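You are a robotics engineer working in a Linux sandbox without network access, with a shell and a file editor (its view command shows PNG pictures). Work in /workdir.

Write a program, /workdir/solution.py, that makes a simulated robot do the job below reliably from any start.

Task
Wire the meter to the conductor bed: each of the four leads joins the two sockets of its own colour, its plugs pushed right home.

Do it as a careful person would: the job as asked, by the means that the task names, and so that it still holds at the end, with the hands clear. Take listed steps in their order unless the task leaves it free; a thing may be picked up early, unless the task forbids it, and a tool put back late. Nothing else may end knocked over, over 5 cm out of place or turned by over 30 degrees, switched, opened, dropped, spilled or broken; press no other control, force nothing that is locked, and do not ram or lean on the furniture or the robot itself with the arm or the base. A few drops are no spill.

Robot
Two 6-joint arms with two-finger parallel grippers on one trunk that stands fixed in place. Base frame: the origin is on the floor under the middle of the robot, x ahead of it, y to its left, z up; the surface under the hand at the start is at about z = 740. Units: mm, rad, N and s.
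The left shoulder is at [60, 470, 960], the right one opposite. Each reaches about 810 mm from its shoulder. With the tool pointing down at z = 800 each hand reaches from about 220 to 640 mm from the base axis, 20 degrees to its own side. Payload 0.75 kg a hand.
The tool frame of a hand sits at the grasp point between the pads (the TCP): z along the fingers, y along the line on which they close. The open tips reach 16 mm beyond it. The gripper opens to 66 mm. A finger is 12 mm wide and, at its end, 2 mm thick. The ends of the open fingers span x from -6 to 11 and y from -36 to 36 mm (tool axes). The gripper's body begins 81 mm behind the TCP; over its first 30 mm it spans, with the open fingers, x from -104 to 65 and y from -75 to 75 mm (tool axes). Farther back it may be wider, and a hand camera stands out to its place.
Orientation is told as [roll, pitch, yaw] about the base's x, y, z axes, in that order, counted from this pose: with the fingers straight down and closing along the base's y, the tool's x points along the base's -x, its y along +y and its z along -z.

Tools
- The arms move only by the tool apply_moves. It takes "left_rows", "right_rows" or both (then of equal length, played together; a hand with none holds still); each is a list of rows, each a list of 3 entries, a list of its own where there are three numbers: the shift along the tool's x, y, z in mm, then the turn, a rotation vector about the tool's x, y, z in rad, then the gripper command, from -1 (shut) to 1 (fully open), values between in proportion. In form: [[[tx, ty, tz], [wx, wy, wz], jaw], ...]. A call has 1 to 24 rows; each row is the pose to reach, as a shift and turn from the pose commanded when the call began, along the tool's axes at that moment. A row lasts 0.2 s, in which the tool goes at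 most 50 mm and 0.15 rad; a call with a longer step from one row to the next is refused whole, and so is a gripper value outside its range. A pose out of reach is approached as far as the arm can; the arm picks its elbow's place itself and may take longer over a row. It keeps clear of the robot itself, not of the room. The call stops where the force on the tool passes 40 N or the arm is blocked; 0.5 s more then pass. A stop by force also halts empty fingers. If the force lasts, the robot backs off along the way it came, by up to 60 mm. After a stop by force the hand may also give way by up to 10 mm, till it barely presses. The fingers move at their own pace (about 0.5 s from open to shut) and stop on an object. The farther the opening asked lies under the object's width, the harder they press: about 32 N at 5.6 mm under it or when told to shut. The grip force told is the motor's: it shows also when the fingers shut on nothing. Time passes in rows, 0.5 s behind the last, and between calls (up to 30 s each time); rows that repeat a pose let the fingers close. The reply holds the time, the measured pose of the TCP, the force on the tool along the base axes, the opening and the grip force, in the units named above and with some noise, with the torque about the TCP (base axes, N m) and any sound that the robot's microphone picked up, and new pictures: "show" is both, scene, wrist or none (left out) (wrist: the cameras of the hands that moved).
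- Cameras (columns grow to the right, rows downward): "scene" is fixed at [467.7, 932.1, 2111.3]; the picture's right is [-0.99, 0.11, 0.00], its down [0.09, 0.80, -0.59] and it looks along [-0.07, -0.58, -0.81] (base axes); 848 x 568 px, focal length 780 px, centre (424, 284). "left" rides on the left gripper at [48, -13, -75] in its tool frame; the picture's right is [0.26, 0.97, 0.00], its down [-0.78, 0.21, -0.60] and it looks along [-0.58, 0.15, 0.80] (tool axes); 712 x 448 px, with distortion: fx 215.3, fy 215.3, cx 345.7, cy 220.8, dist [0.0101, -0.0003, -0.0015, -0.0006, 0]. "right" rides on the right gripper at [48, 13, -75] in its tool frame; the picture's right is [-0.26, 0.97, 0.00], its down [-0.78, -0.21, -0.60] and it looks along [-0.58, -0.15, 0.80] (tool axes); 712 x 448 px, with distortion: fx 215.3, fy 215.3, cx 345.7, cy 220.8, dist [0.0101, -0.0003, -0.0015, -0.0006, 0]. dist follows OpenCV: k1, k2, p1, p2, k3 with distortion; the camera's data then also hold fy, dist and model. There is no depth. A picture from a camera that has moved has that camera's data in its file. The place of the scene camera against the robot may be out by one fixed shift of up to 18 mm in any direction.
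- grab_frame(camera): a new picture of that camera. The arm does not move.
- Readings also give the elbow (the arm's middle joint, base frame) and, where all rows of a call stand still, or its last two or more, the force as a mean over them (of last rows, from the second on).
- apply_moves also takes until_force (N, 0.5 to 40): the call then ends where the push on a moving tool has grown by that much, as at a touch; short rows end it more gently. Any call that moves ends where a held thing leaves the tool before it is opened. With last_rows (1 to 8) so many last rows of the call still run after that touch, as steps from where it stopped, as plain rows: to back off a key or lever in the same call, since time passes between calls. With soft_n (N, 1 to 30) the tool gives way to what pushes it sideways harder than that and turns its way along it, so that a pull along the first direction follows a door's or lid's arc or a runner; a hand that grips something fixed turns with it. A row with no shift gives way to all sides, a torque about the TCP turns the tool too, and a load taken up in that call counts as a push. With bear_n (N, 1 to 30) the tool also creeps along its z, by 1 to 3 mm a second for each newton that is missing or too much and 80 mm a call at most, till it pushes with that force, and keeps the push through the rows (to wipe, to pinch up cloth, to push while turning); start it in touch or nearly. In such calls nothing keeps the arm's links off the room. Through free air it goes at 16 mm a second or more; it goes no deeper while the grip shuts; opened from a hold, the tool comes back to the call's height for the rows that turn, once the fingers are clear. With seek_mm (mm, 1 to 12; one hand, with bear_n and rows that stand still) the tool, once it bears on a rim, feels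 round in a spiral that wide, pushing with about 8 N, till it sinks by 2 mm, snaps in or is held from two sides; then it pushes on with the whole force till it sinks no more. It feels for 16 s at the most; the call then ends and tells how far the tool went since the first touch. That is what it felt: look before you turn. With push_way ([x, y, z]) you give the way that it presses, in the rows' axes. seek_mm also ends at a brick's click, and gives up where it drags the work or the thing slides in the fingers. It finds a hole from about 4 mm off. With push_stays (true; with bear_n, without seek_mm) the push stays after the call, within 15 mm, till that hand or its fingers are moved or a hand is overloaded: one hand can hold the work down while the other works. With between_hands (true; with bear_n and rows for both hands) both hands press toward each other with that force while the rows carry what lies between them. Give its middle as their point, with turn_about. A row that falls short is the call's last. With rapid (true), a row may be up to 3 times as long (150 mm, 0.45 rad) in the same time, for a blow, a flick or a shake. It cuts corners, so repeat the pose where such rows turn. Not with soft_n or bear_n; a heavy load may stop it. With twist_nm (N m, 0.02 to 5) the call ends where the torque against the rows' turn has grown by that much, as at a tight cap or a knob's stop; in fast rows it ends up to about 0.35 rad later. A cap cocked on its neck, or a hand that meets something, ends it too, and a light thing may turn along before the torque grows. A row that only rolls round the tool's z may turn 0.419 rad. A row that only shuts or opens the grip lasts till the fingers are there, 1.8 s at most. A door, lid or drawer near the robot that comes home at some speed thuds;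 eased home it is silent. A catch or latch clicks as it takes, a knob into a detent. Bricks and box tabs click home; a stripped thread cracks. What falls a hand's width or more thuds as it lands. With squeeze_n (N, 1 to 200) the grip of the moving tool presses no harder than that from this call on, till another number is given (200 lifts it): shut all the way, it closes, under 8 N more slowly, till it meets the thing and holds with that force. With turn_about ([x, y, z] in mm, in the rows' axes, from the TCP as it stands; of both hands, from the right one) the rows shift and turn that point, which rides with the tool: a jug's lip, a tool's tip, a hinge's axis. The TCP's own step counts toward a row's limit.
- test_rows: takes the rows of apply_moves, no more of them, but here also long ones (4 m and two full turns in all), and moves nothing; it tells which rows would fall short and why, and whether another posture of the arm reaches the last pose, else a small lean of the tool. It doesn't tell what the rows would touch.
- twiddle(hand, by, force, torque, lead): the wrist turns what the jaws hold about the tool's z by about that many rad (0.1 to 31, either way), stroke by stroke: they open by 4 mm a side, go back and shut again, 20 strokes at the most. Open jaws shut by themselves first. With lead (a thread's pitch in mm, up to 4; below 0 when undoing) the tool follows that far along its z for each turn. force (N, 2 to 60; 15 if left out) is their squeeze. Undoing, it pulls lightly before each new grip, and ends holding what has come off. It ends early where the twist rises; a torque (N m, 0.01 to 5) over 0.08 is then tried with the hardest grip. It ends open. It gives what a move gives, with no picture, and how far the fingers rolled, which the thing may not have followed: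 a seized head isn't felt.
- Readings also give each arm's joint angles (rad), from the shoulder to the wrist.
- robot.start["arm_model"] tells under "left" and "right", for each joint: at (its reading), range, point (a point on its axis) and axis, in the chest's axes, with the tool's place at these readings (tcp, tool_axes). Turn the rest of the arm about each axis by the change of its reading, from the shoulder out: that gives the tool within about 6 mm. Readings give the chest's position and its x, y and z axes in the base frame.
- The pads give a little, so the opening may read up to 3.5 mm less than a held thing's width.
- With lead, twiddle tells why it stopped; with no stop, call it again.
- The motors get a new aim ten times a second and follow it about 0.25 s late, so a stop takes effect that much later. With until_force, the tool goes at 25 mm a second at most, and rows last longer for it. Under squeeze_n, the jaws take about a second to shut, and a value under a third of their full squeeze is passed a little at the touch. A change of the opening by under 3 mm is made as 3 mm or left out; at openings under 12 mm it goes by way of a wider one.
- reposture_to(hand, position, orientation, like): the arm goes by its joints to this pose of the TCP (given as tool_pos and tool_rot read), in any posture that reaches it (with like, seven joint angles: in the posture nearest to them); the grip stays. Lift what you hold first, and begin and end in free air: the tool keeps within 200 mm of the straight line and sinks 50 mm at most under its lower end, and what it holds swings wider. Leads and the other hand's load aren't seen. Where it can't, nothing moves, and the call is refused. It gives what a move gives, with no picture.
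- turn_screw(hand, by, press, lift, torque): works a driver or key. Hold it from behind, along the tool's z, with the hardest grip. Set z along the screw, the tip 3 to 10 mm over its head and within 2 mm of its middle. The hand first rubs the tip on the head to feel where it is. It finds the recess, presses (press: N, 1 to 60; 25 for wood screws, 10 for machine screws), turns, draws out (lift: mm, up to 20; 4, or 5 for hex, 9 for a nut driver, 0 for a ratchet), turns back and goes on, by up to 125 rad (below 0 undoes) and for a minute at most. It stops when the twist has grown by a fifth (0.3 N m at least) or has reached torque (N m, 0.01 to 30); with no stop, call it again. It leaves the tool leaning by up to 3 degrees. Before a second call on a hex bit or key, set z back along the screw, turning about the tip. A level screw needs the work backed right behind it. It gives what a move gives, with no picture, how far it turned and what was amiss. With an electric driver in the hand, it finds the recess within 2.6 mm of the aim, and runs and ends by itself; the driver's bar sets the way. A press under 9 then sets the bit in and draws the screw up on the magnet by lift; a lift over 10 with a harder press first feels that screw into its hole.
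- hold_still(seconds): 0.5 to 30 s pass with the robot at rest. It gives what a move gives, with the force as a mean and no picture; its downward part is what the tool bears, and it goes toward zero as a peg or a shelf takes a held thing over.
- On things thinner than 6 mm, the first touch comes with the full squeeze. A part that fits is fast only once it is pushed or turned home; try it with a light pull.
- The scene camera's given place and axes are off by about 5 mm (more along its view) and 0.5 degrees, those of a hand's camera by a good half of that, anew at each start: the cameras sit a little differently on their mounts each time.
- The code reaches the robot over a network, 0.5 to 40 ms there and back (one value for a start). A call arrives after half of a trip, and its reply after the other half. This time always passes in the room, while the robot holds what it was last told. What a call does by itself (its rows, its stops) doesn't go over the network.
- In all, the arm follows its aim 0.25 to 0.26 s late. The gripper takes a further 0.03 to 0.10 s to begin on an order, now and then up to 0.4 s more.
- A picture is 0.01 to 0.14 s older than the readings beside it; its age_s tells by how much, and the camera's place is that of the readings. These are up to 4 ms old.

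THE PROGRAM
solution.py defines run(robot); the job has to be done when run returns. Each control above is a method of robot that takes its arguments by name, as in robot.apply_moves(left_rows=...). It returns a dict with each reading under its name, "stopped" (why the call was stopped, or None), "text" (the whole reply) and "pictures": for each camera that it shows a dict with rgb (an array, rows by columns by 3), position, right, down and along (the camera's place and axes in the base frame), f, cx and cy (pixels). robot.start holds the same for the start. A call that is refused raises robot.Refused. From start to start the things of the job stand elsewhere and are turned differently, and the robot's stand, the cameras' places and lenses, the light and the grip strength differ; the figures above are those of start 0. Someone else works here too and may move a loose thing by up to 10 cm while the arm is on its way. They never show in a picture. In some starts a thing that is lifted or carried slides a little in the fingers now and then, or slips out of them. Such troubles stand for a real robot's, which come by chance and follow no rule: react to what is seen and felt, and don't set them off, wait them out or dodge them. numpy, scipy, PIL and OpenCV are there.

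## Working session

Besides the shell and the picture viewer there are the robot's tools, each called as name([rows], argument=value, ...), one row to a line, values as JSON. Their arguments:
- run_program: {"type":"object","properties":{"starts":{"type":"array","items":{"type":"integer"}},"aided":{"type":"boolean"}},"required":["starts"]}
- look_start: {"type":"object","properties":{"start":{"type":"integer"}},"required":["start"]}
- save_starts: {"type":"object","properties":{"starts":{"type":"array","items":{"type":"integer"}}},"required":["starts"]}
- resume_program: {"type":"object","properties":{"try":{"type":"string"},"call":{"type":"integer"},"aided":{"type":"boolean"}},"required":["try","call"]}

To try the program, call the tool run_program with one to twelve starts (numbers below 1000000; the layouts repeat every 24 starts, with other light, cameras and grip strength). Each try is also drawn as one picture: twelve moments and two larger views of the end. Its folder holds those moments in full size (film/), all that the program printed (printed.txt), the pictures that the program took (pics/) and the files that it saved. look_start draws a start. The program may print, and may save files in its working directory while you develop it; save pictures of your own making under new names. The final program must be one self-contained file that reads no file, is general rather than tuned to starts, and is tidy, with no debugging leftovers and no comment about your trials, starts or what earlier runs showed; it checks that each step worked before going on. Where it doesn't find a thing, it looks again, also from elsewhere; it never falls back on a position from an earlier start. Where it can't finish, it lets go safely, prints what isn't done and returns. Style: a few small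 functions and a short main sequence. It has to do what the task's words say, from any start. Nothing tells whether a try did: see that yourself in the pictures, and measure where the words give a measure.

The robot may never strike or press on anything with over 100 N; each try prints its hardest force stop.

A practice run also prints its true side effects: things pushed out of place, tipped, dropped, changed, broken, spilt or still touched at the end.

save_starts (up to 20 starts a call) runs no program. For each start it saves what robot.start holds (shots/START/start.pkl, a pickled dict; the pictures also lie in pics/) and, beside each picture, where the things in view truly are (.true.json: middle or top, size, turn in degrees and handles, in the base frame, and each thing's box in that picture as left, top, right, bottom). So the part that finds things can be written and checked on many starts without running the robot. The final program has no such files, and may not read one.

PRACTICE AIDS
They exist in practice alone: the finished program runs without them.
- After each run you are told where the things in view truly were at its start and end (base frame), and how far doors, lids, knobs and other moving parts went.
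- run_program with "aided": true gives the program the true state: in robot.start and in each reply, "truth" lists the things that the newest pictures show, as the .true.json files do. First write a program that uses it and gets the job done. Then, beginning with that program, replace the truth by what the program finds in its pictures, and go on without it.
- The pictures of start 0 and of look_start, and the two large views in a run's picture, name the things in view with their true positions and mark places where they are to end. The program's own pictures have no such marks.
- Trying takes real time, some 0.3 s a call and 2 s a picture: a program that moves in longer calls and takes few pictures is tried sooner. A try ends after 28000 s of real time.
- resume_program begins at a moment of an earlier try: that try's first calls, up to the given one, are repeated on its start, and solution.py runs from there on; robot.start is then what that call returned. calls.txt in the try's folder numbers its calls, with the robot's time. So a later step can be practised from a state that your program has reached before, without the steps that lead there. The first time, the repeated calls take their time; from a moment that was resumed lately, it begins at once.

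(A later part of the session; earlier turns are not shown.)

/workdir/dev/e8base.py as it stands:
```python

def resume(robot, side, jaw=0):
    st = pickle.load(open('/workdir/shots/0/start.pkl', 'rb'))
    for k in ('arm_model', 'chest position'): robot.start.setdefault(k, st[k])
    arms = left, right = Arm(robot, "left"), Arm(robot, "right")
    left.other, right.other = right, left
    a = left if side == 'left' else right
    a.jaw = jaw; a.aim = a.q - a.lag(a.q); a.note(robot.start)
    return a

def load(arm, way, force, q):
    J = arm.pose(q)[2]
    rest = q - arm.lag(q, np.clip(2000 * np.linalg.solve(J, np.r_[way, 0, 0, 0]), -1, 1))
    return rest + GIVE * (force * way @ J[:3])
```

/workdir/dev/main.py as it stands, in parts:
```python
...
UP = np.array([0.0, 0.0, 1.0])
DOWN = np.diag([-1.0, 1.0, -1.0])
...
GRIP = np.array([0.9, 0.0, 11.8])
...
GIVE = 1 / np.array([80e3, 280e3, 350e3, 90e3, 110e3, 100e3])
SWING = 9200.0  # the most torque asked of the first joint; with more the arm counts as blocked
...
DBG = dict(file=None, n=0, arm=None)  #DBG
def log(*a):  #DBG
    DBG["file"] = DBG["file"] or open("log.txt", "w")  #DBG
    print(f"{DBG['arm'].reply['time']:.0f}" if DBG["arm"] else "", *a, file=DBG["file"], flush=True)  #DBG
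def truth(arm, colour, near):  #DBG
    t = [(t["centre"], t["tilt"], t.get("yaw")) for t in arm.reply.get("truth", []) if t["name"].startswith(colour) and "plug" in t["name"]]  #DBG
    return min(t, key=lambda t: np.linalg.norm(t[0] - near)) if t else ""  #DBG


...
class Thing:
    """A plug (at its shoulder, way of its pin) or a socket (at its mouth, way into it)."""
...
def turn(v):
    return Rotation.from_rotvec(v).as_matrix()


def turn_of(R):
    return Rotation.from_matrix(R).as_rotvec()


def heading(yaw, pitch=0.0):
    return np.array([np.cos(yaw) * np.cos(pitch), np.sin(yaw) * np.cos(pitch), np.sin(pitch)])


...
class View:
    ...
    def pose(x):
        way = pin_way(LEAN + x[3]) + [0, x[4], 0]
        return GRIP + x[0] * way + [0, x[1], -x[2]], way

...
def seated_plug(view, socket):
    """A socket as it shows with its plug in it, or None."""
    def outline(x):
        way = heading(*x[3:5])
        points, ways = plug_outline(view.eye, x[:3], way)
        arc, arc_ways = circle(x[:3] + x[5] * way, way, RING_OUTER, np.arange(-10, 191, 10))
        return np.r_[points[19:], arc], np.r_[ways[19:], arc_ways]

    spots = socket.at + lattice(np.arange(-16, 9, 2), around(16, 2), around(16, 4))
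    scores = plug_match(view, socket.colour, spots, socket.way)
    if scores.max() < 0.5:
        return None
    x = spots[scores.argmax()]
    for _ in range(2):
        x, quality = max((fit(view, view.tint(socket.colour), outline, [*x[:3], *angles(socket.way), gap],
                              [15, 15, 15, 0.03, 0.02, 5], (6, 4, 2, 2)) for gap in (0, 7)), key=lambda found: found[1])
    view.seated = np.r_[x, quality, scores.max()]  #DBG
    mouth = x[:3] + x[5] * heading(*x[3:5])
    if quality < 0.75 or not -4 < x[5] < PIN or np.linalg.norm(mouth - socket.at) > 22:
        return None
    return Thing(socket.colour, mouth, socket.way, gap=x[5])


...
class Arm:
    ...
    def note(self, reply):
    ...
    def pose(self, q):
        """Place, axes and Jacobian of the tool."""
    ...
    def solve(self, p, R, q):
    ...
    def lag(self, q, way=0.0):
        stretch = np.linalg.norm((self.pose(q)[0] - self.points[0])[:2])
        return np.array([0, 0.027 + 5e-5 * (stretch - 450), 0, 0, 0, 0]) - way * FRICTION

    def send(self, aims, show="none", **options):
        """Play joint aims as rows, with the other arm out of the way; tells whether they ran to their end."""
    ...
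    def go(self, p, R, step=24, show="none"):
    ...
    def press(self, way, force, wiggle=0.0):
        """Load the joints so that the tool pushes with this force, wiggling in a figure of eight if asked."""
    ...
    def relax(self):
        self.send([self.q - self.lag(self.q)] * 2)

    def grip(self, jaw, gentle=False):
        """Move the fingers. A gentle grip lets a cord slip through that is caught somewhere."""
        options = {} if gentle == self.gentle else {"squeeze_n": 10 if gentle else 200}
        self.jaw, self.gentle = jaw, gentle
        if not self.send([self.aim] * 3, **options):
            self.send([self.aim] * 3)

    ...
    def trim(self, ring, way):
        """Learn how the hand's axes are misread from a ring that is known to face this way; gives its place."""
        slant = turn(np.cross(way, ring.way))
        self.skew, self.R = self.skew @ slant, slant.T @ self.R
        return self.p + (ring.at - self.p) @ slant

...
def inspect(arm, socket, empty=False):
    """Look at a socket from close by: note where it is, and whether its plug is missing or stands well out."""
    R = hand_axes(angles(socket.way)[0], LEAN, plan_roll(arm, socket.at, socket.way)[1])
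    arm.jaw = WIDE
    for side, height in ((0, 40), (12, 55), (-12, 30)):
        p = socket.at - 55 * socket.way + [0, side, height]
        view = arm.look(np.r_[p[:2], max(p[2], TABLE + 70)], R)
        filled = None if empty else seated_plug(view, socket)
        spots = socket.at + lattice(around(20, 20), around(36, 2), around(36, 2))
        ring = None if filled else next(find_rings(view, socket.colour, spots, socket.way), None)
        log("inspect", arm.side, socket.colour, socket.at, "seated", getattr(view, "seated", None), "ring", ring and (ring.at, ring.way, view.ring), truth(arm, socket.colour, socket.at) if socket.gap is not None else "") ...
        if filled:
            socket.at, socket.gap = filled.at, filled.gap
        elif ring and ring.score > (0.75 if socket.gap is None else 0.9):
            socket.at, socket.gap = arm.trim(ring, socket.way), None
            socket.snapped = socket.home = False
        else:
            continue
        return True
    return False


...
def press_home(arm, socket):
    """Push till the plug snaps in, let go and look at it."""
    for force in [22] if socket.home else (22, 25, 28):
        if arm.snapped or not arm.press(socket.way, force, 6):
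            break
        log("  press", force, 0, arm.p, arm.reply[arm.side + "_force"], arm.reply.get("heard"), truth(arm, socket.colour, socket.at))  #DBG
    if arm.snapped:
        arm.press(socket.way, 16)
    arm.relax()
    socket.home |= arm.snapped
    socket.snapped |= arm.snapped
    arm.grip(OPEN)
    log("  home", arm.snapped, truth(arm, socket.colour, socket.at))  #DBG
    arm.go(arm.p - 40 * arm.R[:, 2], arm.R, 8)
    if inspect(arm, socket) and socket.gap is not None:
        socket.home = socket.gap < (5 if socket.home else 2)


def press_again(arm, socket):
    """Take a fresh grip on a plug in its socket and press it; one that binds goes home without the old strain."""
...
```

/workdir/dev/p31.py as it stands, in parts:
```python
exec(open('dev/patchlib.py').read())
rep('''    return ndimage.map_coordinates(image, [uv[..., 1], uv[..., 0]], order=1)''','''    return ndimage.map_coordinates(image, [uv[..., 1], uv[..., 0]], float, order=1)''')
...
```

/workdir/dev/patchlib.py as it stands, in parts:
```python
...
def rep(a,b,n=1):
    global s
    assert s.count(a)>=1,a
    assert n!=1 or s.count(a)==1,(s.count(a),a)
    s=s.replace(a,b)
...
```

```bash
cd /workdir && cut -c1-420 runs/030_start57/log.txt
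```

```text
466     start [500.2  32.3 789.8] [-12.9, 14.7, 6.2] [-0.13, -0.05, 0.06] None None ([511.0, 24.0, 781.0], 92, -91.0)
467     (16, None) [500.   31.5 789.6] [9.2, -11.0, 3.7] [0.12, 0.32, 0.02] None stopped in row 3 (left hand): the force on the tool passed i ([511.0, 24.0, 781.0], 92, -92.0)
467 time: 466.7 | left_tool_pos: [500.0, 31.5, 789.6] | left_tool_rot: [-0.145, -0.286, 0.154] | left_force: [9.2, -11.0, 3.7] | left_mean force: [-20.96, 21.13, 8.05] | left_ft_torque: [0.12, 0.32, 0.02] | left_width: 12.2 | left_grasp_force: 32.5 | left_joint angles: [0.833, 0.981, 0.0, 0.925, -0.187, 0.965, 1.051] | left_elbow: [250.0, 260.8, 1077.9] | right_tool_pos: [317.8, -340.6, 957.3] | right_tool_rot: [-0.0
468     (22, None) [500.   30.8 789.5] [3.7, -3.6, 2.2] [-0.09, 0.12, -0.04] None stopped in row 4 (left hand): the force on the tool passed i ([511.0, 24.0, 781.0], 92, -91.0)
468 time: 468.0 | left_tool_pos: [500.0, 30.8, 789.5] | left_tool_rot: [-0.121, -0.264, 0.143] | left_force: [3.7, -3.6, 2.2] | left_mean force: [-12.78, 12.14, 4.73] | left_ft_torque: [-0.09, 0.12, -0.04] | left_width: 12.2 | left_grasp_force: 33.1 | left_joint angles: [0.831, 1.009, 0.0, 0.862, -0.171, 1.028, 1.028] | left_elbow: [252.0, 259.0, 1070.0] | right_tool_pos: [317.8, -340.6, 957.3] | right_tool_rot: [-0.
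469     (26, 3) [500.   29.6 789.6] [11.3, -13.5, 3.3] [0.1, 0.27, 0.0] None stopped in row 4 (left hand): the force on the tool passed i ([511.0, 24.0, 781.0], 92, -90.0)
469 time: 469.3 | left_tool_pos: [500.0, 29.6, 789.6] | left_tool_rot: [-0.094, -0.241, 0.129] | left_force: [11.3, -13.5, 3.3] | left_mean force: [-15.53, 15.38, 3.91] | left_ft_torque: [0.1, 0.27, 0.0] | left_width: 12.2 | left_grasp_force: 33.2 | left_joint angles: [0.831, 1.044, 0.0, 0.787, -0.157, 1.1, 1.004] | left_elbow: [255.0, 256.0, 1060.1] | right_tool_pos: [317.7, -340.6, 957.2] | right_tool_rot: [-0.002,
471     (30, 3) [500.2  28.6 789.5] [13.1, -14.1, 3.0] [0.09, 0.3, -0.03] None stopped in row 4 (left hand): the force on the tool passed i ([511.0, 24.0, 781.0], 92, -90.0)
471 time: 470.6 | left_tool_pos: [500.2, 28.6, 789.5] | left_tool_rot: [-0.068, -0.217, 0.113] | left_force: [13.1, -14.1, 3.0] | left_mean force: [-13.86, 13.4, 3.63] | left_ft_torque: [0.09, 0.3, -0.03] | left_width: 12.2 | left_grasp_force: 33.1 | left_joint angles: [0.829, 1.086, 0.0, 0.698, -0.143, 1.178, 0.977] | left_elbow: [257.9, 254.3, 1047.2] | right_tool_pos: [317.7, -340.6, 957.2] | right_tool_rot: [-0.0
```

```bash
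cd /workdir && cat > dev/t34.py <<'EOF'
# per run: for each plug's first entering: the press at which it snapped (with lever)
import glob,re,sys,numpy as np
for f in sorted(sum([glob.glob(f'runs/{r}_*/log.txt') for r in sys.argv[1:]],[])):
    side=None;out=[];cur=None
    for l in open(f):
        w=l.split()
        if ' JOB ' in l and w[2]!='check': side=w[2]
        if w[1]=='inspect': side=w[2]
        if w[1] in('inspect','enter') and l.rstrip().endswith(')') and '([' in l:
            try:
                c=eval(l[l.rindex('(['):])[0]; cur=[w[1][0],round(abs(c[1]-(470 if side=='left' else -470))/10),[],c[0]%50<15]
            except Exception: cur=None
        if cur and w[1]=='press': cur[2].append(w[2])
        if cur and w[1]=='STOP': cur[2].append('B' if 'blocked' in l else 'F')
        if cur and w[1]=='home' and cur[3]:
            out.append(f"{cur[0]}{cur[1]}:{cur[2][-1] if cur[2] else 0}{'' if w[2]=='True' else 'x'}");cur=None
    print(f.split('/')[1],' '.join(out))
EOF
python3 dev/t34.py 026 027 028
```

```text
026_start12 e14:25 e24:25 e44:22 e40:22 e14:28x i14:22 e39:25 e49:25 e24:25
026_start25 e9:25 e44:22 e19:28 e40:25 e34:25 e29:22 e44:22 e19:25
026_start26 e14:28x i14:22 e14:28x i14:25 e49:22 e39:25 e49:25 e24:28x i24:22 e39:25 e24:28
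026_start28 e44:F e19:25 e19:28 e44:Fx i44:25 e9:28x i9:25 e29:25 e39:22 e34:28x i34:22
026_start30 e40:25 e14:28 e50:22 e24:25 e24:25 e49:Fx i50:22 e40:22 e14:28x i14:22
026_start32 e14:22 e14:28 e49:25 e39:25 e24:22 e50:22 e24:22 e39:25
026_start33 e14:28 e40:22 e50:22 e40:28x i40:28x i40:22 e14:25 e24:22 e50:Fx i50:Fx i50:Fx i50:Fx e24:28x e24:28x i24:22 i44:22
026_start35 e44:22 e19:22 e9:25 e34:28 e44:22 e29:25 e39:22 e19:28x i19:22
026_start43 e4:28 e14:22 e49:22 e24:28 e34:25 e40:22 e30:28x i30:22 e34:28
026_start48 e40:25 e14:25 e14:25 e39:22 e49:Fx i50:22 e49:Fx i50:22 e24:28 e24:28x i24:22
026_start5 e19:25 e44:28x i44:22 e34:22 e9:28 e44:22 e29:25 e39:25 e19:28
026_start55 e14:25 e14:25 e49:25 e24:25 e39:22 e49:25 e39:22 e24:22
027_start27 e39:22 e14:25 e40:22 e14:28x i14:25 e50:Fx i44:Fx i44:Fx i44:28x e50:Fx i44:22 e24:28x i24:22 e24:22 i44:25
027_start34 e40:28 e14:28 e14:28 e39:28 e49:25 e49:Fx i45:22 e24:25 e24:28
027_start37 e14:28x i14:22 e24:25 e14:28x i14:22 e40:22 e49:22 e49:Fx i45:22 e39:22 e24:28x i24:22
027_start38 e19:28x e44:22 e34:25 e9:28x i9:25 e39:25 e19:28x i19:25 e44:22 e29:22
027_start39 e14:28 e39:25 e50:22 e24:22 e14:28 e39:22 e49:Fx i44:22 e24:28x i24:25
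027_start40 e14:28x i14:22 e40:22 e24:25 e40:22 e44:22 e14:28x i14:22 e49:Fx i44:25 e24:28x i24:25
027_start41 e40:22 e14:28 e14:28x i14:22 e50:Fx i44:22 e50:25 e39:22 e24:28x i24:22 e24:22
027_start42 e14:28x i14:25 e14:28x i14:22 e40:25 e24:22 e39:22 e44:22 e49:Fx i45:28x i44:Fx i44:Fx e24:25 i44:28
027_start44 e50:22 e14:28x i14:22 e39:22 e14:28x i14:25 e50:Fx i44:22 e40:28x i40:22 e24:25 e24:22
027_start45 e14:28x i14:22 e49:25 e49:Fx i44:22 e39:25 e24:28x e14:28x i14:22 e24:28 e39:Fx i40:22 e24:25
027_start46 e44:22 e44:22 e19:25 e9:28 e34:25 e39:28x e39:25 e19:28x i19:22 e29:28
027_start47 e14:28x e14:28x i14:22 e39:22 e24:28 e50:22 e50:22 e39:28x i40:22 e24:22
028_start49 e9:28x i9:22 e44:28x i44:22 e34:25 e19:25 e19:28 e29:25 e39:22 e44:22
028_start50 e14:28x i14:25 e14:25 e39:25 e39:25 e49:25 e24:25 e49:Fx e24:28 e49:Fx e44:Fx i44:28x i44:22 i24:28x
028_start51 e39:25 e14:25 e39:25 e14:28x i14:25 e49:28 e49:Fx i44:22 e24:22
028_start52 e44:22 e19:28x i19:25 e9:28x i9:25 e34:28 e19:28 e44:28x i44:22 e39:25 e29:28
028_start53 e19:25 e44:22 e34:22 e9:25 e44:22 e29:28 e39:25 i40:22x e19:22
028_start54 e39:25 e14:25 e14:25 e50:22 e24:28 e39:25 e44:22 e24:25
028_start57 e14:28x e40:22 e39:22 e14:25 e49:Fx i44:Fx i44:Fx i44:Fx e24:28 e50:Fx i45:22 i44:Fx i44:Fx i44:Fx e24:25 i44:Fx i44:Fx i44:Fx
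028_start58 e14:22 e40:22 e24:25 e44:22 e14:25 e39:28 e49:25
028_start59 e44:25 e19:28x i19:25 e34:25 e9:25 e19:28x e39:25 e44:25 e29:25
028_start62 e19:22 e44:22 e34:28x i34:25 e9:28x i9:22 e39:28x i40:22 e44:25 e19:25 e29:25
028_start67 e4:28 e14:28x i14:22 e30:22 e34:25 e40:28x e40:25 e24:28 e49:25 e34:22
028_start72 e14:28x i14:22 e14:25 e40:22 e49:25 e49:22 e39:25 e24:28x i24:22 e24:25
```

```bash
cd /workdir && cat > dev/e8.py <<'EOF'

def press2(self, way, force, wiggle=0.0, comp=0.0):
    J = self.pose(self.q)[2]
    rest = self.q - self.lag(self.q, np.clip(2000 * np.linalg.solve(J, np.r_[way, 0, 0, 0]), -1, 1) * [1, comp, comp, 1, 1, 1])
    side, aims = np.cross(UP, way), []
    for phase in np.linspace(0, 2 * np.pi, 13 if wiggle else 1):
        load = force * way + wiggle * (0.5 * np.sin(2 * phase) * side - np.sin(phase) * UP)
        torque = load @ J[:3, 0]
        load -= side * (torque - np.clip(torque, -SWING, SWING)) / (side @ J[:3, 0])
        aims.append(rest + GIVE * (load @ J[:3]))
    return self.send([*np.linspace(self.aim, aims[0], 4)[1:], *aims, aims[-1]])

def run(robot):
    arm = resume(robot, 'left')
    socket = Thing('yellow', np.array([527, 28., 782]), heading(0.01))
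    q0 = arm.q.copy()
    def st(n): log('   ', n, arm.p, ((arm.q - q0) * 1000).round(), ((arm.aim - arm.q + arm.lag(arm.q)) / GIVE / 1000).round(1), arm.reply['left_force'], arm.reply['left_ft_torque'], arm.reply.get('heard'), truth(arm, socket.colour, socket.at))
    log(arm.pose(arm.q)[2][:3].round())
    arm.relax(); st('start')
    for f in (10, 16, 22, 25, 28, 31, 34):
        press2(arm, socket.way, f, 6 * (f > 20)); st(f)
        if arm.snapped: break
    arm.relax(); st('end')
EOF
cat dev/main.py dev/e8base.py dev/e8.py > solution.py; echo ok
```

```text
ok
```

resume_program(try="028_start57", call=211, aided=true)

```text
start 57: the program ran to its end; ended at 483 s after 9 calls; force stops 3, the hardest at 40 N; side effects: ohm yellow lead b is still touched; picture: runs/031_start57/film.png
truly, at the start (base frame, mm): blue meter lead middle [500.0, 289.0, 743.0]; blue banana plug middle [450.0, 162.0, 746.0], turned -13.0 degrees; blue banana plug middle [492.0, 128.0, 746.0], turned 132.0 degrees; red meter lead middle [244.0, 251.0, 743.0]; red banana plug middle [253.0, 92.0, 746.0], turned 94.0 degrees; red banana plug middle [306.0, 104.0, 746.0], turned 91.0 degrees; black meter lead middle [483.0, -148.0, 743.0]; black banana plug middle [414.0, -16.0, 746.0], turned 2.0 degrees; black banana plug middle [460.0, 12.0, 746.0], turned -108.0 degrees; yellow meter lead middle [259.0, -225.0, 743.0]; yellow banana plug middle [237.0, -67.0, 746.0], turned -66.0 degrees; yellow banana plug middle [291.0, -69.0, 746.0], turned -32.0 degrees
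truly, at the end (base frame, mm): blue meter lead middle [500.0, 289.0, 743.0]; blue banana plug middle [450.0, 162.0, 746.0], turned -13.0 degrees; blue banana plug middle [492.0, 128.0, 746.0], turned 132.0 degrees; red meter lead middle [397.0, 203.0, 760.0]; red banana plug middle [517.0, 330.0, 782.0], turned -105.0 degrees; red banana plug middle [517.0, 75.0, 782.0], turned -85.0 degrees; black meter lead middle [377.0, -194.0, 756.0]; black banana plug middle [517.0, -75.0, 782.0], turned -96.0 degrees; black banana plug middle [517.0, -330.0, 782.0], turned 89.0 degrees; yellow meter lead middle [348.0, -8.0, 754.0]; yellow banana plug middle [424.0, -152.0, 747.0], turned -129.0 degrees; yellow banana plug middle [511.0, 24.0, 782.0], turned -85.0 degrees
```

```bash
cd /workdir && cut -c1-250 runs/031_start57/log.txt
```

```text
465 [[-438. -114. -197. -122. -111.    0.]
 [-440.  126.  217.  -97.  157.    0.]
 [  -0. -620. -340.  -29.  -56.   -0.]]
466     start [500.2  32.3 789.8] [ 1.  2. -3. -1.  4.  1.] [-0.  -0.5  1.2  0.1 -0.4 -0.1] [-12.9, 14.7, 6.2] [-0.13, -0.05, 0.06] None ([511.0, 24.0, 781.0], 92, -91.0)
467     10 [500.5  32.5 789.5] [-0.  2. -4. -1.  3.  0.] [-4.5 -1.3 -1.8 -1.  -0.5 -0.3] [-22.1, 12.8, 6.0] [-0.06, -0.1, 0.02] None ([511.0, 24.0, 781.0], 92, -91.0)
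469     16 [500.7  32.3 789.3] [-2.  1. -1.  4. -3.  1.] [-7.1 -1.5 -4.2 -2.1 -0.6 -0.4] [-16.8, 2.3, 8.1] [-0.04, 0.46, 0.15] None ([511.0, 24.0, 781.0], 92, -92.0)
473     22 [503.4  32.9 789. ] [ -7.   2.   0.  10. -13.  -4.] [-8.9 -2.8 -4.8 -2.9 -1.   0. ] [-23.1, 5.2, 4.5] [-0.14, 0.18, 0.02] None ([511.0, 24.0, 781.0], 92, -92.0)
474 STOP stopped in row 3 (left hand): the force on the tool passed its limit at 40 N (the readings are from after the stop); the commanded pose is now the measured one [502.7  32.8 789.4]
474     25 [502.7  32.8 789.4] [ -6.   0.   2.   7. -12.  -2.] [ 0. -0.  0.  0.  0.  0.] [4.2, -5.6, 4.2] [-0.22, 0.01, -0.05] None ([511.0, 24.0, 781.0], 92, -92.0)
478     28 [504.4  33.  789.2] [ -9.   3.  -2.  11. -14.  -2.] [-9.1 -4.8 -5.7 -2.8 -3.5 -0.3] [-20.6, 1.7, 1.5] [0.11, 0.21, 0.06] None ([511.0, 24.0, 782.0], 91, -89.0)
481 STOP stopped in row 13 (left hand): the force on the tool passed its limit at 40 N (the readings are from after the stop); the commanded pose is now the measured one [506.3  33.  790.3]
481     31 [506.3  33.  790.3] [-13.   2.  -2.  18. -20.  -2.] [ 0. -0.  0.  0.  0.  0.] [6.1, -4.7, 4.2] [-0.08, -0.09, 0.01] None ([511.0, 24.0, 782.0], 90, -86.0)
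482 STOP stopped in row 6 (left hand): the force on the tool passed its limit at 40 N (the readings are from after the stop); the commanded pose is now the measured one [507.7  33.  790.9]
482     34 [507.7  33.  790.9] [-17.   1.  -2.  25. -26.  -9.] [0. 0. 0. 0. 0. 0.] [4.2, -4.5, 3.2] [-0.15, -0.05, -0.06] None ([511.0, 24.0, 782.0], 89, -85.0)
483     end [507.7  33.1 790.9] [-17.   0.  -2.  25. -26.  -9.] [ 0.   0.1 -0.2 -0.   0.   0. ] [4.4, -6.4, 3.0] [0.14, 0.16, -0.02] None ([511.0, 24.0, 782.0], 89, -85.0)
```

```bash
cd /workdir && grep -E "sight|inspect" runs/028_start57/log.txt | awk '$1<470' | sed -E 's/array\(//g; s/ +/ /g' | cut -c1-200 | tail -32; python3 - <<'EOF'
s=open('/workdir/dev/e8.py').read()
open('/workdir/dev/e8base.py','a').write(s[:s.index('def run(robot)')])
open('/workdir/dev/e8.py','w').write('''
def run(robot):
    arm = resume(robot, 'left', 26)
    socket = Thing('yellow', np.array([527, 28., 782]), heading(0.01))
    def st(n): log('   ', n, arm.p, np.degrees(Rotation.from_matrix(arm.R @ DOWN).as_euler("yxz")), arm.width, arm.reply['left_force'], arm.reply['left_ft_torque'], arm.reply.get('heard'), truth(arm, socket.colour, socket.at))
    arm.grip(26); st('open')
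    p, R = arm.p.copy(), arm.R.copy()
    for yaw in (0, -4, -8, 4, 8, 0):
        R1 = turn(np.radians(yaw) * UP) @ R
        arm.go(p + R @ GRIP - R1 @ GRIP, R1, 4)
        arm.grip(0); st(yaw)
        arm.grip(26)
''')
EOF
cat dev/main.py dev/e8base.py dev/e8.py > solution.py; echo ok
```

```text
12 inspect left red [498.89 353.92 755.11] seated None ring ([512.62, 348.14, 773.6 ]), [ 0.99, 0.09, -0.06]), [ 1. , 1. , -0.07])) 
14 inspect left yellow [505.71 253.65 760.16] seated None ring ([521.05, 237.54, 782.08]), [ 1. , -0.01, -0.02]), [ 1. , 0.99, -0.13])) 
16 inspect left red [520.41 100.16 764.85] seated None ring ([520.94, 80.73, 781.01]), [ 1. , -0.02, -0.02]), [ 1. , 1. , -0.12])) 
18 inspect left yellow [523.46 50.82 767.57] seated None ring ([521.55, 29.98, 782.05]), [ 1. , -0.01, -0.01]), [ 1. , 0.99, -0.16])) 
19 inspect left blue [529.48 0.1 768.28] seated None ring ([527.47, -17.71, 788.61]), [ 1. , -0. , 0.01]), [ 1. , 1. , -0.19])) 
32 inspect right black [ 514.06 -329.66 787.5 ] seated None ring ([ 522.96, -334.19, 784.8 ]), [ 1. , -0.05, -0.02]), [ 1. , 0.99, -0.03])) 
34 inspect right blue [ 527.64 -236.41 783.51] seated None ring ([ 523.61, -231.54, 783.95]), [ 1. , -0.01, -0.01]), [1. , 1. , 0.02])) 
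37 inspect right black [527.45 -83.06 789.43] seated None ring ([524.87, -76.61, 785.31]), [1. , 0.01, 0.01]), [ 1. , 1. , -0.04])) 
88 sight 45 0 ring [522.99 343.25 786.36] [-0. 0.01 0.03] [ 0.96 0.57 -0.02] tip-ring [-53.75 -2.7 -8.54] [-0. 0.1 0.05] ([446.0, 331.0, 777.0], 89, -90.0)
90 sight 20 0 ring [521.81 339.97 783.71] [-0. 0. -0.] [ 0.74 0.42 -0.04] tip-ring [-19.93 1.99 -0.27] [-0. 0.07 0.06] ([480.0, 333.0, 784.0], 90, -91.0)
114 inspect left red [521.81 339.97 783.71] seated [518.73 337.05 783.24 0.03 -0. 3.81 1. 1. ] ring None ([515.0, 330.0, 782.0], 90, -85.0)
115 inspect left red [522.54 337.16 783.24] seated [517.94 337.09 782.72 0.03 -0. 4.37 0.98 1. ] ring None ([515.0, 330.0, 782.0], 90, -85.0)
126 inspect left red [522.31 337.21 782.71] seated [518.75 337.21 782.27 0.02 0. 3.91 0.94 0.99] ring None ([517.0, 330.0, 782.0], 91, -109.0)
160 sight 45 0 ring [519.32 83.17 779.34] [-0. 0.02 -0.04] [ 0.85 0.51 -0.16] tip-ring [-42.6 -2.33 2.69] [-0. 0.07 0.06] ([454.0, 71.0, 785.0], 93, -128.0)
162 sight 20 0 ring [521.21 80.95 781.99] [-0. 0. 0.] [ 0.85 0.47 -0.16] tip-ring [-21.13 0.6 0.51] [-0. 0.11 0.08] ([478.0, 74.0, 783.0], 91, -102.0)
180 inspect left red [521.21 80.95 781.99] seated [520.5 78.98 781.31 -0.02 -0.01 2.43 0.98 1. ] ring None ([517.0, 75.0, 782.0], 90, -85.0)
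288 sight 45 0 ring [522.58 -76.93 784.89] [ 0. -0.01 0.01] [ 1. 0.75 -0.03] tip-ring [-43.3 0.54 -0.34] [-0. 0.02 -0.05] ([455.0, -75.0, 784.0], 90, -84.0)
290 sight 20 0 ring [522.58 -76.28 783.79] [ 0. -0. 0.] [ 1. 0.69 -0.02] tip-ring [-20.41 -0.3 0.91] [-0. 0.01 -0.06] ([479.0, -76.0, 783.0], 90, -78.0)
308 inspect right black [522.58 -76.28 783.79] seated [521.57 -76.84 783.94 0.02 -0. 2.43 0.94 0.96] ring None ([517.0, -75.0, 782.0], 90, -94.0)
338 sight 45 0 ring [ 522.03 -329.49 785.55] [-0. 0.01 0.01] [ 1. 0.67 -0.02] tip-ring [-43.16 -1.69 -0.63] [-0. 0.01 -0.06] ([454.0, -330.0, 783.0], 90, 88.0)
340 sight 20 0 ring [ 522.01 -330.11 784.55] [ 0. -0. -0.] [ 1. 0.72 -0.01] tip-ring [-19.57 -0.2 -0.67] [-0. -0. -0.05] ([479.0, -330.0, 782.0], 90, 89.0)
366 inspect right black [ 522.01 -330.09 784.55] seated [ 523.02 -331.11 784.81 0. 0. 0.24 0.96 0.96] ring None ([517.0, -330.0, 782.0], 90, 86.0)
430 sight 45 0 ring [523.27 23.74 778.7 ] [-0. -0. -0.05] [1. 0.97 0.01] tip-ring [-44.52 7.89 5.49] [-0. -0. -0.05] ([458.0, 32.0, 785.0], 93, -97.0)
432 sight 20 0 ring [524.09 23.55 781.51] [ 0. -0. 0.] [0.95 0.79 0.02] tip-ring [-20.95 0.38 2.65] [ 0. 0.05 -0.06] ([481.0, 25.0, 785.0], 89, -86.0)
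450 inspect right yellow [524.09 23.55 781.5 ] seated [517.46 23.32 782.39 0.01 0.01 6.82 1. 0.97] ring None ([512.0, 25.0, 782.0], 91, -92.0)
460 inspect left yellow [524.27 23.39 782.47] seated [519.93 27.92 781.7 -0.03 -0. 7.13 0.98 0.93] ring None ([512.0, 25.0, 782.0], 91, -92.0)
ok
```

resume_program(try="028_start57", call=211, aided=true)

```text
start 57: the program ran to its end; ended at 488 s after 19 calls; force stops 0; side effects: none; picture: runs/032_start57/film.png
truly, at the start (base frame, mm): blue meter lead middle [500.0, 289.0, 743.0]; blue banana plug middle [450.0, 162.0, 746.0], turned -13.0 degrees; blue banana plug middle [492.0, 128.0, 746.0], turned 132.0 degrees; red meter lead middle [244.0, 251.0, 743.0]; red banana plug middle [253.0, 92.0, 746.0], turned 94.0 degrees; red banana plug middle [306.0, 104.0, 746.0], turned 91.0 degrees; black meter lead middle [483.0, -148.0, 743.0]; black banana plug middle [414.0, -16.0, 746.0], turned 2.0 degrees; black banana plug middle [460.0, 12.0, 746.0], turned -108.0 degrees; yellow meter lead middle [259.0, -225.0, 743.0]; yellow banana plug middle [237.0, -67.0, 746.0], turned -66.0 degrees; yellow banana plug middle [291.0, -69.0, 746.0], turned -32.0 degrees
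truly, at the end (base frame, mm): blue meter lead middle [500.0, 289.0, 743.0]; blue banana plug middle [450.0, 162.0, 746.0], turned -13.0 degrees; blue banana plug middle [492.0, 128.0, 746.0], turned 132.0 degrees; red meter lead middle [397.0, 203.0, 760.0]; red banana plug middle [517.0, 330.0, 782.0], turned -105.0 degrees; red banana plug middle [517.0, 75.0, 782.0], turned -85.0 degrees; black meter lead middle [377.0, -194.0, 756.0]; black banana plug middle [517.0, -75.0, 782.0], turned -97.0 degrees; black banana plug middle [517.0, -330.0, 782.0], turned 89.0 degrees; yellow meter lead middle [348.0, -8.0, 752.0]; yellow banana plug middle [426.0, -151.0, 747.0], turned -51.0 degrees; yellow banana plug middle [510.0, 24.0, 781.0], turned 129.0 degrees
```

```bash
cd /workdir && cut -c1-250 runs/032_start57/log.txt
```

```text
466     open [502.2  29.3 791. ] [-18.09  -9.7    6.13] 26.2 [-5.6, 7.0, 1.7] [-0.03, 0.1, 0.08] None ([511.0, 25.0, 782.0], 91, -92.0)
468     0 [502.   32.7 790.1] [-17.82  -9.06   6.38] 12.2 [-8.8, 10.8, 4.7] [-0.15, -0.05, 0.04] None ([511.0, 24.0, 782.0], 91, -90.0)
472     -4 [504.1  33.7 783.5] [-17.85  -9.72   2.73] 10.6 [7.1, -7.1, 1.2] [0.15, 0.18, 0.19] None ([510.0, 24.0, 781.0], 92, -97.0)
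476     -8 [501.   34.7 785.2] [-17.23  -8.98  -1.17] 11.4 [3.4, -2.8, 0.5] [-0.07, 0.06, 0.12] None ([510.0, 25.0, 781.0], 92, -106.0)
480     4 [503.6  32.5 791.2] [-18.1   -8.83  10.02] 12.2 [-12.1, 13.4, 4.9] [-0.18, 0.02, -0.12] None ([510.0, 23.0, 782.0], 91, -98.0)
483     8 [503.1  32.3 789.6] [-18.1   -8.83  13.51] 12.5 [-11.0, 13.5, 5.2] [-0.06, 0.0, -0.24] None ([510.0, 23.0, 781.0], 92, -114.0)
487     0 [501.8  32.6 788. ] [-18.06  -9.27   6.27] 11.4 [10.7, -10.1, 0.0] [0.14, 0.16, -0.03] None ([510.0, 23.0, 782.0], 91, 129.0)
```

```bash
cd /workdir && cat > dev/e8.py <<'EOF'

def run(robot):
    arm = resume(robot, 'left', 26)
    arm.offset, arm.skew = np.array([-0.49, 2.76, 1.8]), turn([0, 0.11, 0.08]); arm.note(robot.start)
    socket = Thing('yellow', np.array([527, 28., 782]), heading(0.01), gap=7)
    arm.grip(26)
    arm.go(arm.p - 40 * arm.R[:, 2], arm.R, 8)
    for k in range(3):
        inspect(arm, socket)
        view = arm.view(); seated_plug(view, socket)
        log(view.seated)
        socket.at = arm.trim(Thing('yellow', socket.at, heading(view.seated[3], 0)), socket.way)
        log('skew', turn_of(arm.skew))
    press_again(arm, socket)
EOF
cat dev/main.py dev/e8base.py dev/e8.py > solution.py; echo ok
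```

```text
ok
```

resume_program(try="028_start57", call=211, aided=true)

```text
start 57: the program ran to its end; ended at 493 s after 15 calls; force stops 0; side effects: none; picture: runs/033_start57/film.png
truly, at the start (base frame, mm): blue meter lead middle [500.0, 289.0, 743.0]; blue banana plug middle [450.0, 162.0, 746.0], turned -13.0 degrees; blue banana plug middle [492.0, 128.0, 746.0], turned 132.0 degrees; red meter lead middle [244.0, 251.0, 743.0]; red banana plug middle [253.0, 92.0, 746.0], turned 94.0 degrees; red banana plug middle [306.0, 104.0, 746.0], turned 91.0 degrees; black meter lead middle [483.0, -148.0, 743.0]; black banana plug middle [414.0, -16.0, 746.0], turned 2.0 degrees; black banana plug middle [460.0, 12.0, 746.0], turned -108.0 degrees; yellow meter lead middle [259.0, -225.0, 743.0]; yellow banana plug middle [237.0, -67.0, 746.0], turned -66.0 degrees; yellow banana plug middle [291.0, -69.0, 746.0], turned -32.0 degrees
truly, at the end (base frame, mm): blue meter lead middle [500.0, 289.0, 743.0]; blue banana plug middle [450.0, 162.0, 746.0], turned -13.0 degrees; blue banana plug middle [492.0, 128.0, 746.0], turned 132.0 degrees; red meter lead middle [397.0, 203.0, 760.0]; red banana plug middle [517.0, 330.0, 782.0], turned -105.0 degrees; red banana plug middle [517.0, 75.0, 782.0], turned -85.0 degrees; black meter lead middle [376.0, -195.0, 756.0]; black banana plug middle [517.0, -75.0, 782.0], turned -96.0 degrees; black banana plug middle [517.0, -330.0, 782.0], turned 89.0 degrees; yellow meter lead middle [352.0, -6.0, 754.0]; yellow banana plug middle [424.0, -151.0, 747.0], turned -121.0 degrees; yellow banana plug middle [517.0, 25.0, 782.0], turned -89.0 degrees
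```

```bash
cd /workdir && cut -c1-250 runs/033_start57/log.txt
```

```text
469 inspect left yellow [527.  28. 782.] seated [518.94  28.14 783.27  -0.02   0.01   8.31   1.     0.9 ] ring None ([511.0, 25.0, 782.0], 91, -92.0)
469 [518.94  28.14 783.28  -0.02   0.01   8.3    1.     0.92]
469 skew [-0.    0.11  0.05]
471 inspect left yellow [527.12  29.64 783.32] seated [518.28  29.15 783.47   0.01   0.01   8.11   0.98   0.93] ring None ([511.0, 25.0, 782.0], 91, -92.0)
471 [518.28  29.15 783.47   0.01   0.01   8.09   0.98   0.95]
471 skew [-0.    0.11  0.05]
473 inspect left yellow [526.4   29.38 783.52] seated [518.22  29.41 783.88   0.01   0.01   7.66   1.     0.92] ring None ([511.0, 25.0, 782.0], 91, -92.0)
473 [518.22  29.41 783.88   0.01   0.01   7.66   1.     0.93]
473 skew [-0.    0.11  0.05]
482   press 22 0 [499.8  33.9 793.8] [-16.5, -0.5, 3.4] None ([513.0, 24.0, 782.0], 89, -87.0)
486   press 25 0 [504.1  33.8 794.3] [-16.6, -0.5, 0.0] snap ([517.0, 24.0, 782.0], 89, -85.0)
490   home True ([517.0, 25.0, 782.0], 90, -89.0)
493 inspect left yellow [525.87  29.51 783.93] seated [525.15  29.34 782.8    0.     0.     2.38   1.     1.  ] ring None ([517.0, 25.0, 782.0], 90, -89.0)
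```

```bash
cd /workdir && cat >> dev/e8base.py <<'EOF'

def press3(self, way, force, wiggle=0.0, comp=1.0, yaw=0.05):
    J = self.pose(self.q)[2]
    rest = self.q - self.lag(self.q, np.clip(2000 * np.linalg.solve(J, np.r_[way, 0, 0, 0]), -1, 1) * [1, comp, comp, 1, 1, 1])
    side, aims = np.cross(UP, way), []
    swivel = np.linalg.solve(J, np.r_[-25 * side, 200 * UP])
    for phase in np.linspace(0, 2 * np.pi, 13 if wiggle else 1):
        load = force * way + wiggle * (0.5 * np.sin(2 * phase) * side - np.sin(phase) * UP)
        torque = load @ J[:3, 0]
        load -= side * (torque - np.clip(torque, -SWING, SWING)) / (side @ J[:3, 0])
        aims.append(rest + GIVE * (load @ J[:3]) + swivel * yaw * np.sin(2 * phase))
    return self.send([*np.linspace(self.aim, aims[0], 4)[1:], *aims, aims[-1]])
EOF
cat > dev/e8.py <<'EOF'

def run(robot):
    arm = resume(robot, 'left')
    socket = Thing('yellow', np.array([527, 28., 782]), heading(0.01))
    q0 = arm.q.copy()
    def st(n): log('   ', n, arm.p, ((arm.q - q0) * 1000).round(), arm.reply['left_force'], arm.reply['left_ft_torque'], arm.reply.get('heard'), truth(arm, socket.colour, socket.at))
    log(np.linalg.solve(arm.pose(arm.q)[2], np.r_[0, -25, 0, 200 * UP]))
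    arm.relax(); st('start')
    for f in (22, 25, 28):
        press3(arm, socket.way, f, 6, 0.5); st(f)
        if arm.snapped: break
    arm.relax(); st('end')
EOF
cat dev/main.py dev/e8base.py dev/e8.py > solution.py; echo ok
```

```text
ok
```

resume_program(try="028_start57", call=211, aided=true)

```text
start 57: the program ran to its end; ended at 472 s after 5 calls; force stops 3, the hardest at 40 N; side effects: ohm yellow lead b is still touched; picture: runs/034_start57/film.png
truly, at the start (base frame, mm): blue meter lead middle [500.0, 289.0, 743.0]; blue banana plug middle [450.0, 162.0, 746.0], turned -13.0 degrees; blue banana plug middle [492.0, 128.0, 746.0], turned 132.0 degrees; red meter lead middle [244.0, 251.0, 743.0]; red banana plug middle [253.0, 92.0, 746.0], turned 94.0 degrees; red banana plug middle [306.0, 104.0, 746.0], turned 91.0 degrees; black meter lead middle [483.0, -148.0, 743.0]; black banana plug middle [414.0, -16.0, 746.0], turned 2.0 degrees; black banana plug middle [460.0, 12.0, 746.0], turned -108.0 degrees; yellow meter lead middle [259.0, -225.0, 743.0]; yellow banana plug middle [237.0, -67.0, 746.0], turned -66.0 degrees; yellow banana plug middle [291.0, -69.0, 746.0], turned -32.0 degrees
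truly, at the end (base frame, mm): blue meter lead middle [500.0, 289.0, 743.0]; blue banana plug middle [450.0, 162.0, 746.0], turned -13.0 degrees; blue banana plug middle [492.0, 128.0, 746.0], turned 132.0 degrees; red meter lead middle [397.0, 203.0, 760.0]; red banana plug middle [517.0, 330.0, 782.0], turned -105.0 degrees; red banana plug middle [517.0, 75.0, 782.0], turned -85.0 degrees; black meter lead middle [377.0, -194.0, 756.0]; black banana plug middle [517.0, -75.0, 782.0], turned -96.0 degrees; black banana plug middle [517.0, -330.0, 782.0], turned 89.0 degrees; yellow meter lead middle [348.0, -8.0, 752.0]; yellow banana plug middle [425.0, -152.0, 747.0], turned -54.0 degrees; yellow banana plug middle [511.0, 24.0, 781.0], turned -91.0 degrees
```

```bash
cd /workdir && cut -c1-250 runs/034_start57/log.txt
```

```text
465 [ 0.14  0.22 -0.44 -0.37  0.42  1.26]
466     start [500.2  32.3 789.8] [ 1.  2. -3. -1.  4.  1.] [-12.9, 14.7, 6.2] [-0.13, -0.05, 0.06] None ([511.0, 24.0, 781.0], 92, -91.0)
467 STOP stopped in row 5 (left hand): the force on the tool passed its limit at 40 N (the readings are from after the stop); the commanded pose is now the measured one [500.3  32.3 789.7]
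467     22 [500.3  32.3 789.7] [-1.  1. -3.  3.  2. -2.] [4.0, -5.7, 4.5] [-0.17, 0.02, 0.02] None ([511.0, 24.0, 781.0], 92, -92.0)
469 STOP stopped in row 7 (left hand): the force on the tool passed its limit at 40 N (the readings are from after the stop); the commanded pose is now the measured one [500.5  32.1 789.8]
469     25 [500.5  32.1 789.8] [  0.   6. -14.   1.  14.  23.] [6.9, -8.3, 3.3] [0.06, 0.0, -0.02] None ([511.0, 24.0, 781.0], 92, -91.0)
471 STOP stopped in row 7 (left hand): the force on the tool passed its limit at 40 N (the readings are from after the stop); the commanded pose is now the measured one [500.6  32.2 790. ]
471     28 [500.6  32.2 790. ] [ -1.   7. -16.   4.  16.  28.] [8.5, -9.7, 3.2] [0.16, 0.24, 0.01] None ([511.0, 24.0, 781.0], 92, -91.0)
472     end [500.6  32.2 790. ] [ -1.   6. -15.   5.  14.  23.] [4.6, -6.5, 3.2] [0.21, 0.21, -0.04] None ([511.0, 24.0, 781.0], 92, -91.0)
```

```bash
cd /workdir && cat dev/patchlib.py && cat > dev/p32.py <<'EOF'
exec(open('dev/patchlib.py').read())
rep('''        J = self.pose(self.q)[2]
        rest = self.q - self.lag(self.q, np.clip(2000 * np.linalg.solve(J, np.r_[way, 0, 0, 0]), -1, 1))
        side, aims = np.cross(UP, way), []
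        for phase in np.linspace(0, 2 * np.pi, 13 if wiggle else 1):
            load = force * way + wiggle * (0.5 * np.sin(2 * phase) * side - np.sin(phase) * UP)
            torque = load @ J[:3, 0]
            load -= side * (torque - np.clip(torque, -SWING, SWING)) / (side @ J[:3, 0])
            aims.append(rest + GIVE * (load @ J[:3]))
        return self.send([*np.linspace(self.aim, aims[0], 4)[1:], *aims, aims[-1]])
''','''        J, side = self.pose(self.q)[2], np.cross(UP, way)
        phase = np.linspace(0, 2 * np.pi, 13 if wiggle else 1)[:, None]
        loads = force * way + wiggle * (0.5 * np.sin(2 * phase) * side - np.sin(phase) * UP)
        torques = loads @ J[:3, :1]
        loads -= side * (torques - np.clip(torques, -SWING, SWING)) / (side @ J[:3, 0])
        strains = GIVE * (loads @ J[:3]) + 0.007 * wiggle * np.sin(2 * phase) * np.eye(6)[5]
        slide = np.clip(2000 * np.linalg.solve(J, np.r_[way, 0, 0, 0]), -1, 1)
        for share in np.linspace(1, -0.5, 7):  # the friction of shoulder and elbow counts towards the force stop
            aims = self.q - self.lag(self.q, slide * [1, share, share, 1, 1, 1]) + strains
            felt = self.reply[self.side + "_force"] - np.linalg.solve(J.T, ((aims - self.aim) / GIVE).T)[:3].T
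            if np.linalg.norm(felt, axis=1).max() < 35:
                break
        self.dbg = share, felt[-1], np.linalg.norm(felt, axis=1).max().round()  #DBG
        return self.send([*np.linspace(self.aim, aims[0], 4)[1:], *aims, aims[-1]])
''')
rep('''log("  press", force, 0, arm.p,''','''log("  press", force, *arm.dbg, arm.p,''')
rep('''    return Thing(socket.colour, mouth, socket.way, gap=x[5])''','''    return Thing(socket.colour, mouth, heading(x[3]), gap=x[5])''')
rep('''            socket.at, socket.gap = filled.at, filled.gap''','''            socket.at, socket.gap = arm.trim(filled, socket.way), filled.gap''')
open('dev/main.py','w').write(s)
EOF
cp dev/main.py dev/main_029.py; python3 dev/p32.py; cat > dev/e8.py <<'EOF'

def run(robot):
    arm = resume(robot, 'left')
    socket = Thing('yellow', np.array([527, 28., 782]), heading(0.01))
    q0 = arm.q.copy()
    def st(n): log('   ', n, *getattr(arm, 'dbg', ()), arm.p, ((arm.q - q0) * 1000).round(), arm.reply['left_force'], arm.reply['left_ft_torque'], arm.reply.get('heard'), truth(arm, socket.colour, socket.at))
    arm.relax(); st('start')
    for f in (22, 25, 28):
        arm.press(socket.way, f, 6); st(f)
        if arm.snapped: break
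    arm.relax(); st('end')
EOF
cat dev/main.py dev/e8base.py dev/e8.py > solution.py; echo ok
```

```text
import re
s=open('dev/main.py').read()
def rep(a,b,n=1):
    global s
    assert s.count(a)>=1,a
    assert n!=1 or s.count(a)==1,(s.count(a),a)
    s=s.replace(a,b)
def func(name,new):
    global s
    m=re.search(r'^def '+name+r'\(.*?(?=^\n\n(def |class |# ---|@data)|\Z)',s,re.S|re.M)
    assert m,name
    s=s[:m.start()]+new.strip('\n')+'\n'+s[m.end():]
ok
```

resume_program(try="028_start57", call=211, aided=true)

```text
start 57: the program ran to its end; ended at 475 s after 4 calls; force stops 0; side effects: ohm yellow lead b is still touched; picture: runs/035_start57/film.png
truly, at the start (base frame, mm): blue meter lead middle [500.0, 289.0, 743.0]; blue banana plug middle [450.0, 162.0, 746.0], turned -13.0 degrees; blue banana plug middle [492.0, 128.0, 746.0], turned 132.0 degrees; red meter lead middle [244.0, 251.0, 743.0]; red banana plug middle [253.0, 92.0, 746.0], turned 94.0 degrees; red banana plug middle [306.0, 104.0, 746.0], turned 91.0 degrees; black meter lead middle [483.0, -148.0, 743.0]; black banana plug middle [414.0, -16.0, 746.0], turned 2.0 degrees; black banana plug middle [460.0, 12.0, 746.0], turned -108.0 degrees; yellow meter lead middle [259.0, -225.0, 743.0]; yellow banana plug middle [237.0, -67.0, 746.0], turned -66.0 degrees; yellow banana plug middle [291.0, -69.0, 746.0], turned -32.0 degrees
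truly, at the end (base frame, mm): blue meter lead middle [500.0, 289.0, 743.0]; blue banana plug middle [450.0, 162.0, 746.0], turned -13.0 degrees; blue banana plug middle [492.0, 128.0, 746.0], turned 132.0 degrees; red meter lead middle [397.0, 203.0, 760.0]; red banana plug middle [517.0, 330.0, 782.0], turned -105.0 degrees; red banana plug middle [517.0, 75.0, 782.0], turned -85.0 degrees; black meter lead middle [377.0, -194.0, 756.0]; black banana plug middle [517.0, -75.0, 782.0], turned -97.0 degrees; black banana plug middle [517.0, -330.0, 782.0], turned 89.0 degrees; yellow meter lead middle [352.0, -6.0, 754.0]; yellow banana plug middle [424.0, -152.0, 747.0], turned -121.0 degrees; yellow banana plug middle [517.0, 24.0, 782.0], turned -89.0 degrees
```

```bash
cd /workdir && cut -c1-250 runs/035_start57/log.txt
```

```text
466     start [500.2  32.3 789.8] [ 1.  2. -3. -1.  4.  1.] [-12.9, 14.7, 6.2] [-0.13, -0.05, 0.06] None ([511.0, 24.0, 781.0], 92, -91.0)
470     22 -0.5 [-32.31  11.86   1.67] 42.0 [502.9  33.  788.9] [ -5.   1.   3.   1. -14.  -1.] [-24.3, 6.4, 1.3] [-0.41, 0.05, -0.03] None ([511.0, 24.0, 781.0], 92, -92.0)
474     25 0.0 [-22.98   1.86   8.08] 33.0 [513.3  34.9 789.4] [-21.   4.   1.   5. -47. -37.] [-25.2, 10.6, -6.2] [-0.23, 0.05, -0.32] snap ([517.0, 25.0, 782.0], 89, -88.0)
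475     end 0.0 [-22.98   1.86   8.08] 33.0 [513.4  34.2 788.9] [-21.   3.   8.   3. -58. -32.] [2.1, -2.8, 6.3] [0.17, 0.17, 0.13] None ([517.0, 24.0, 782.0], 91, -89.0)
```

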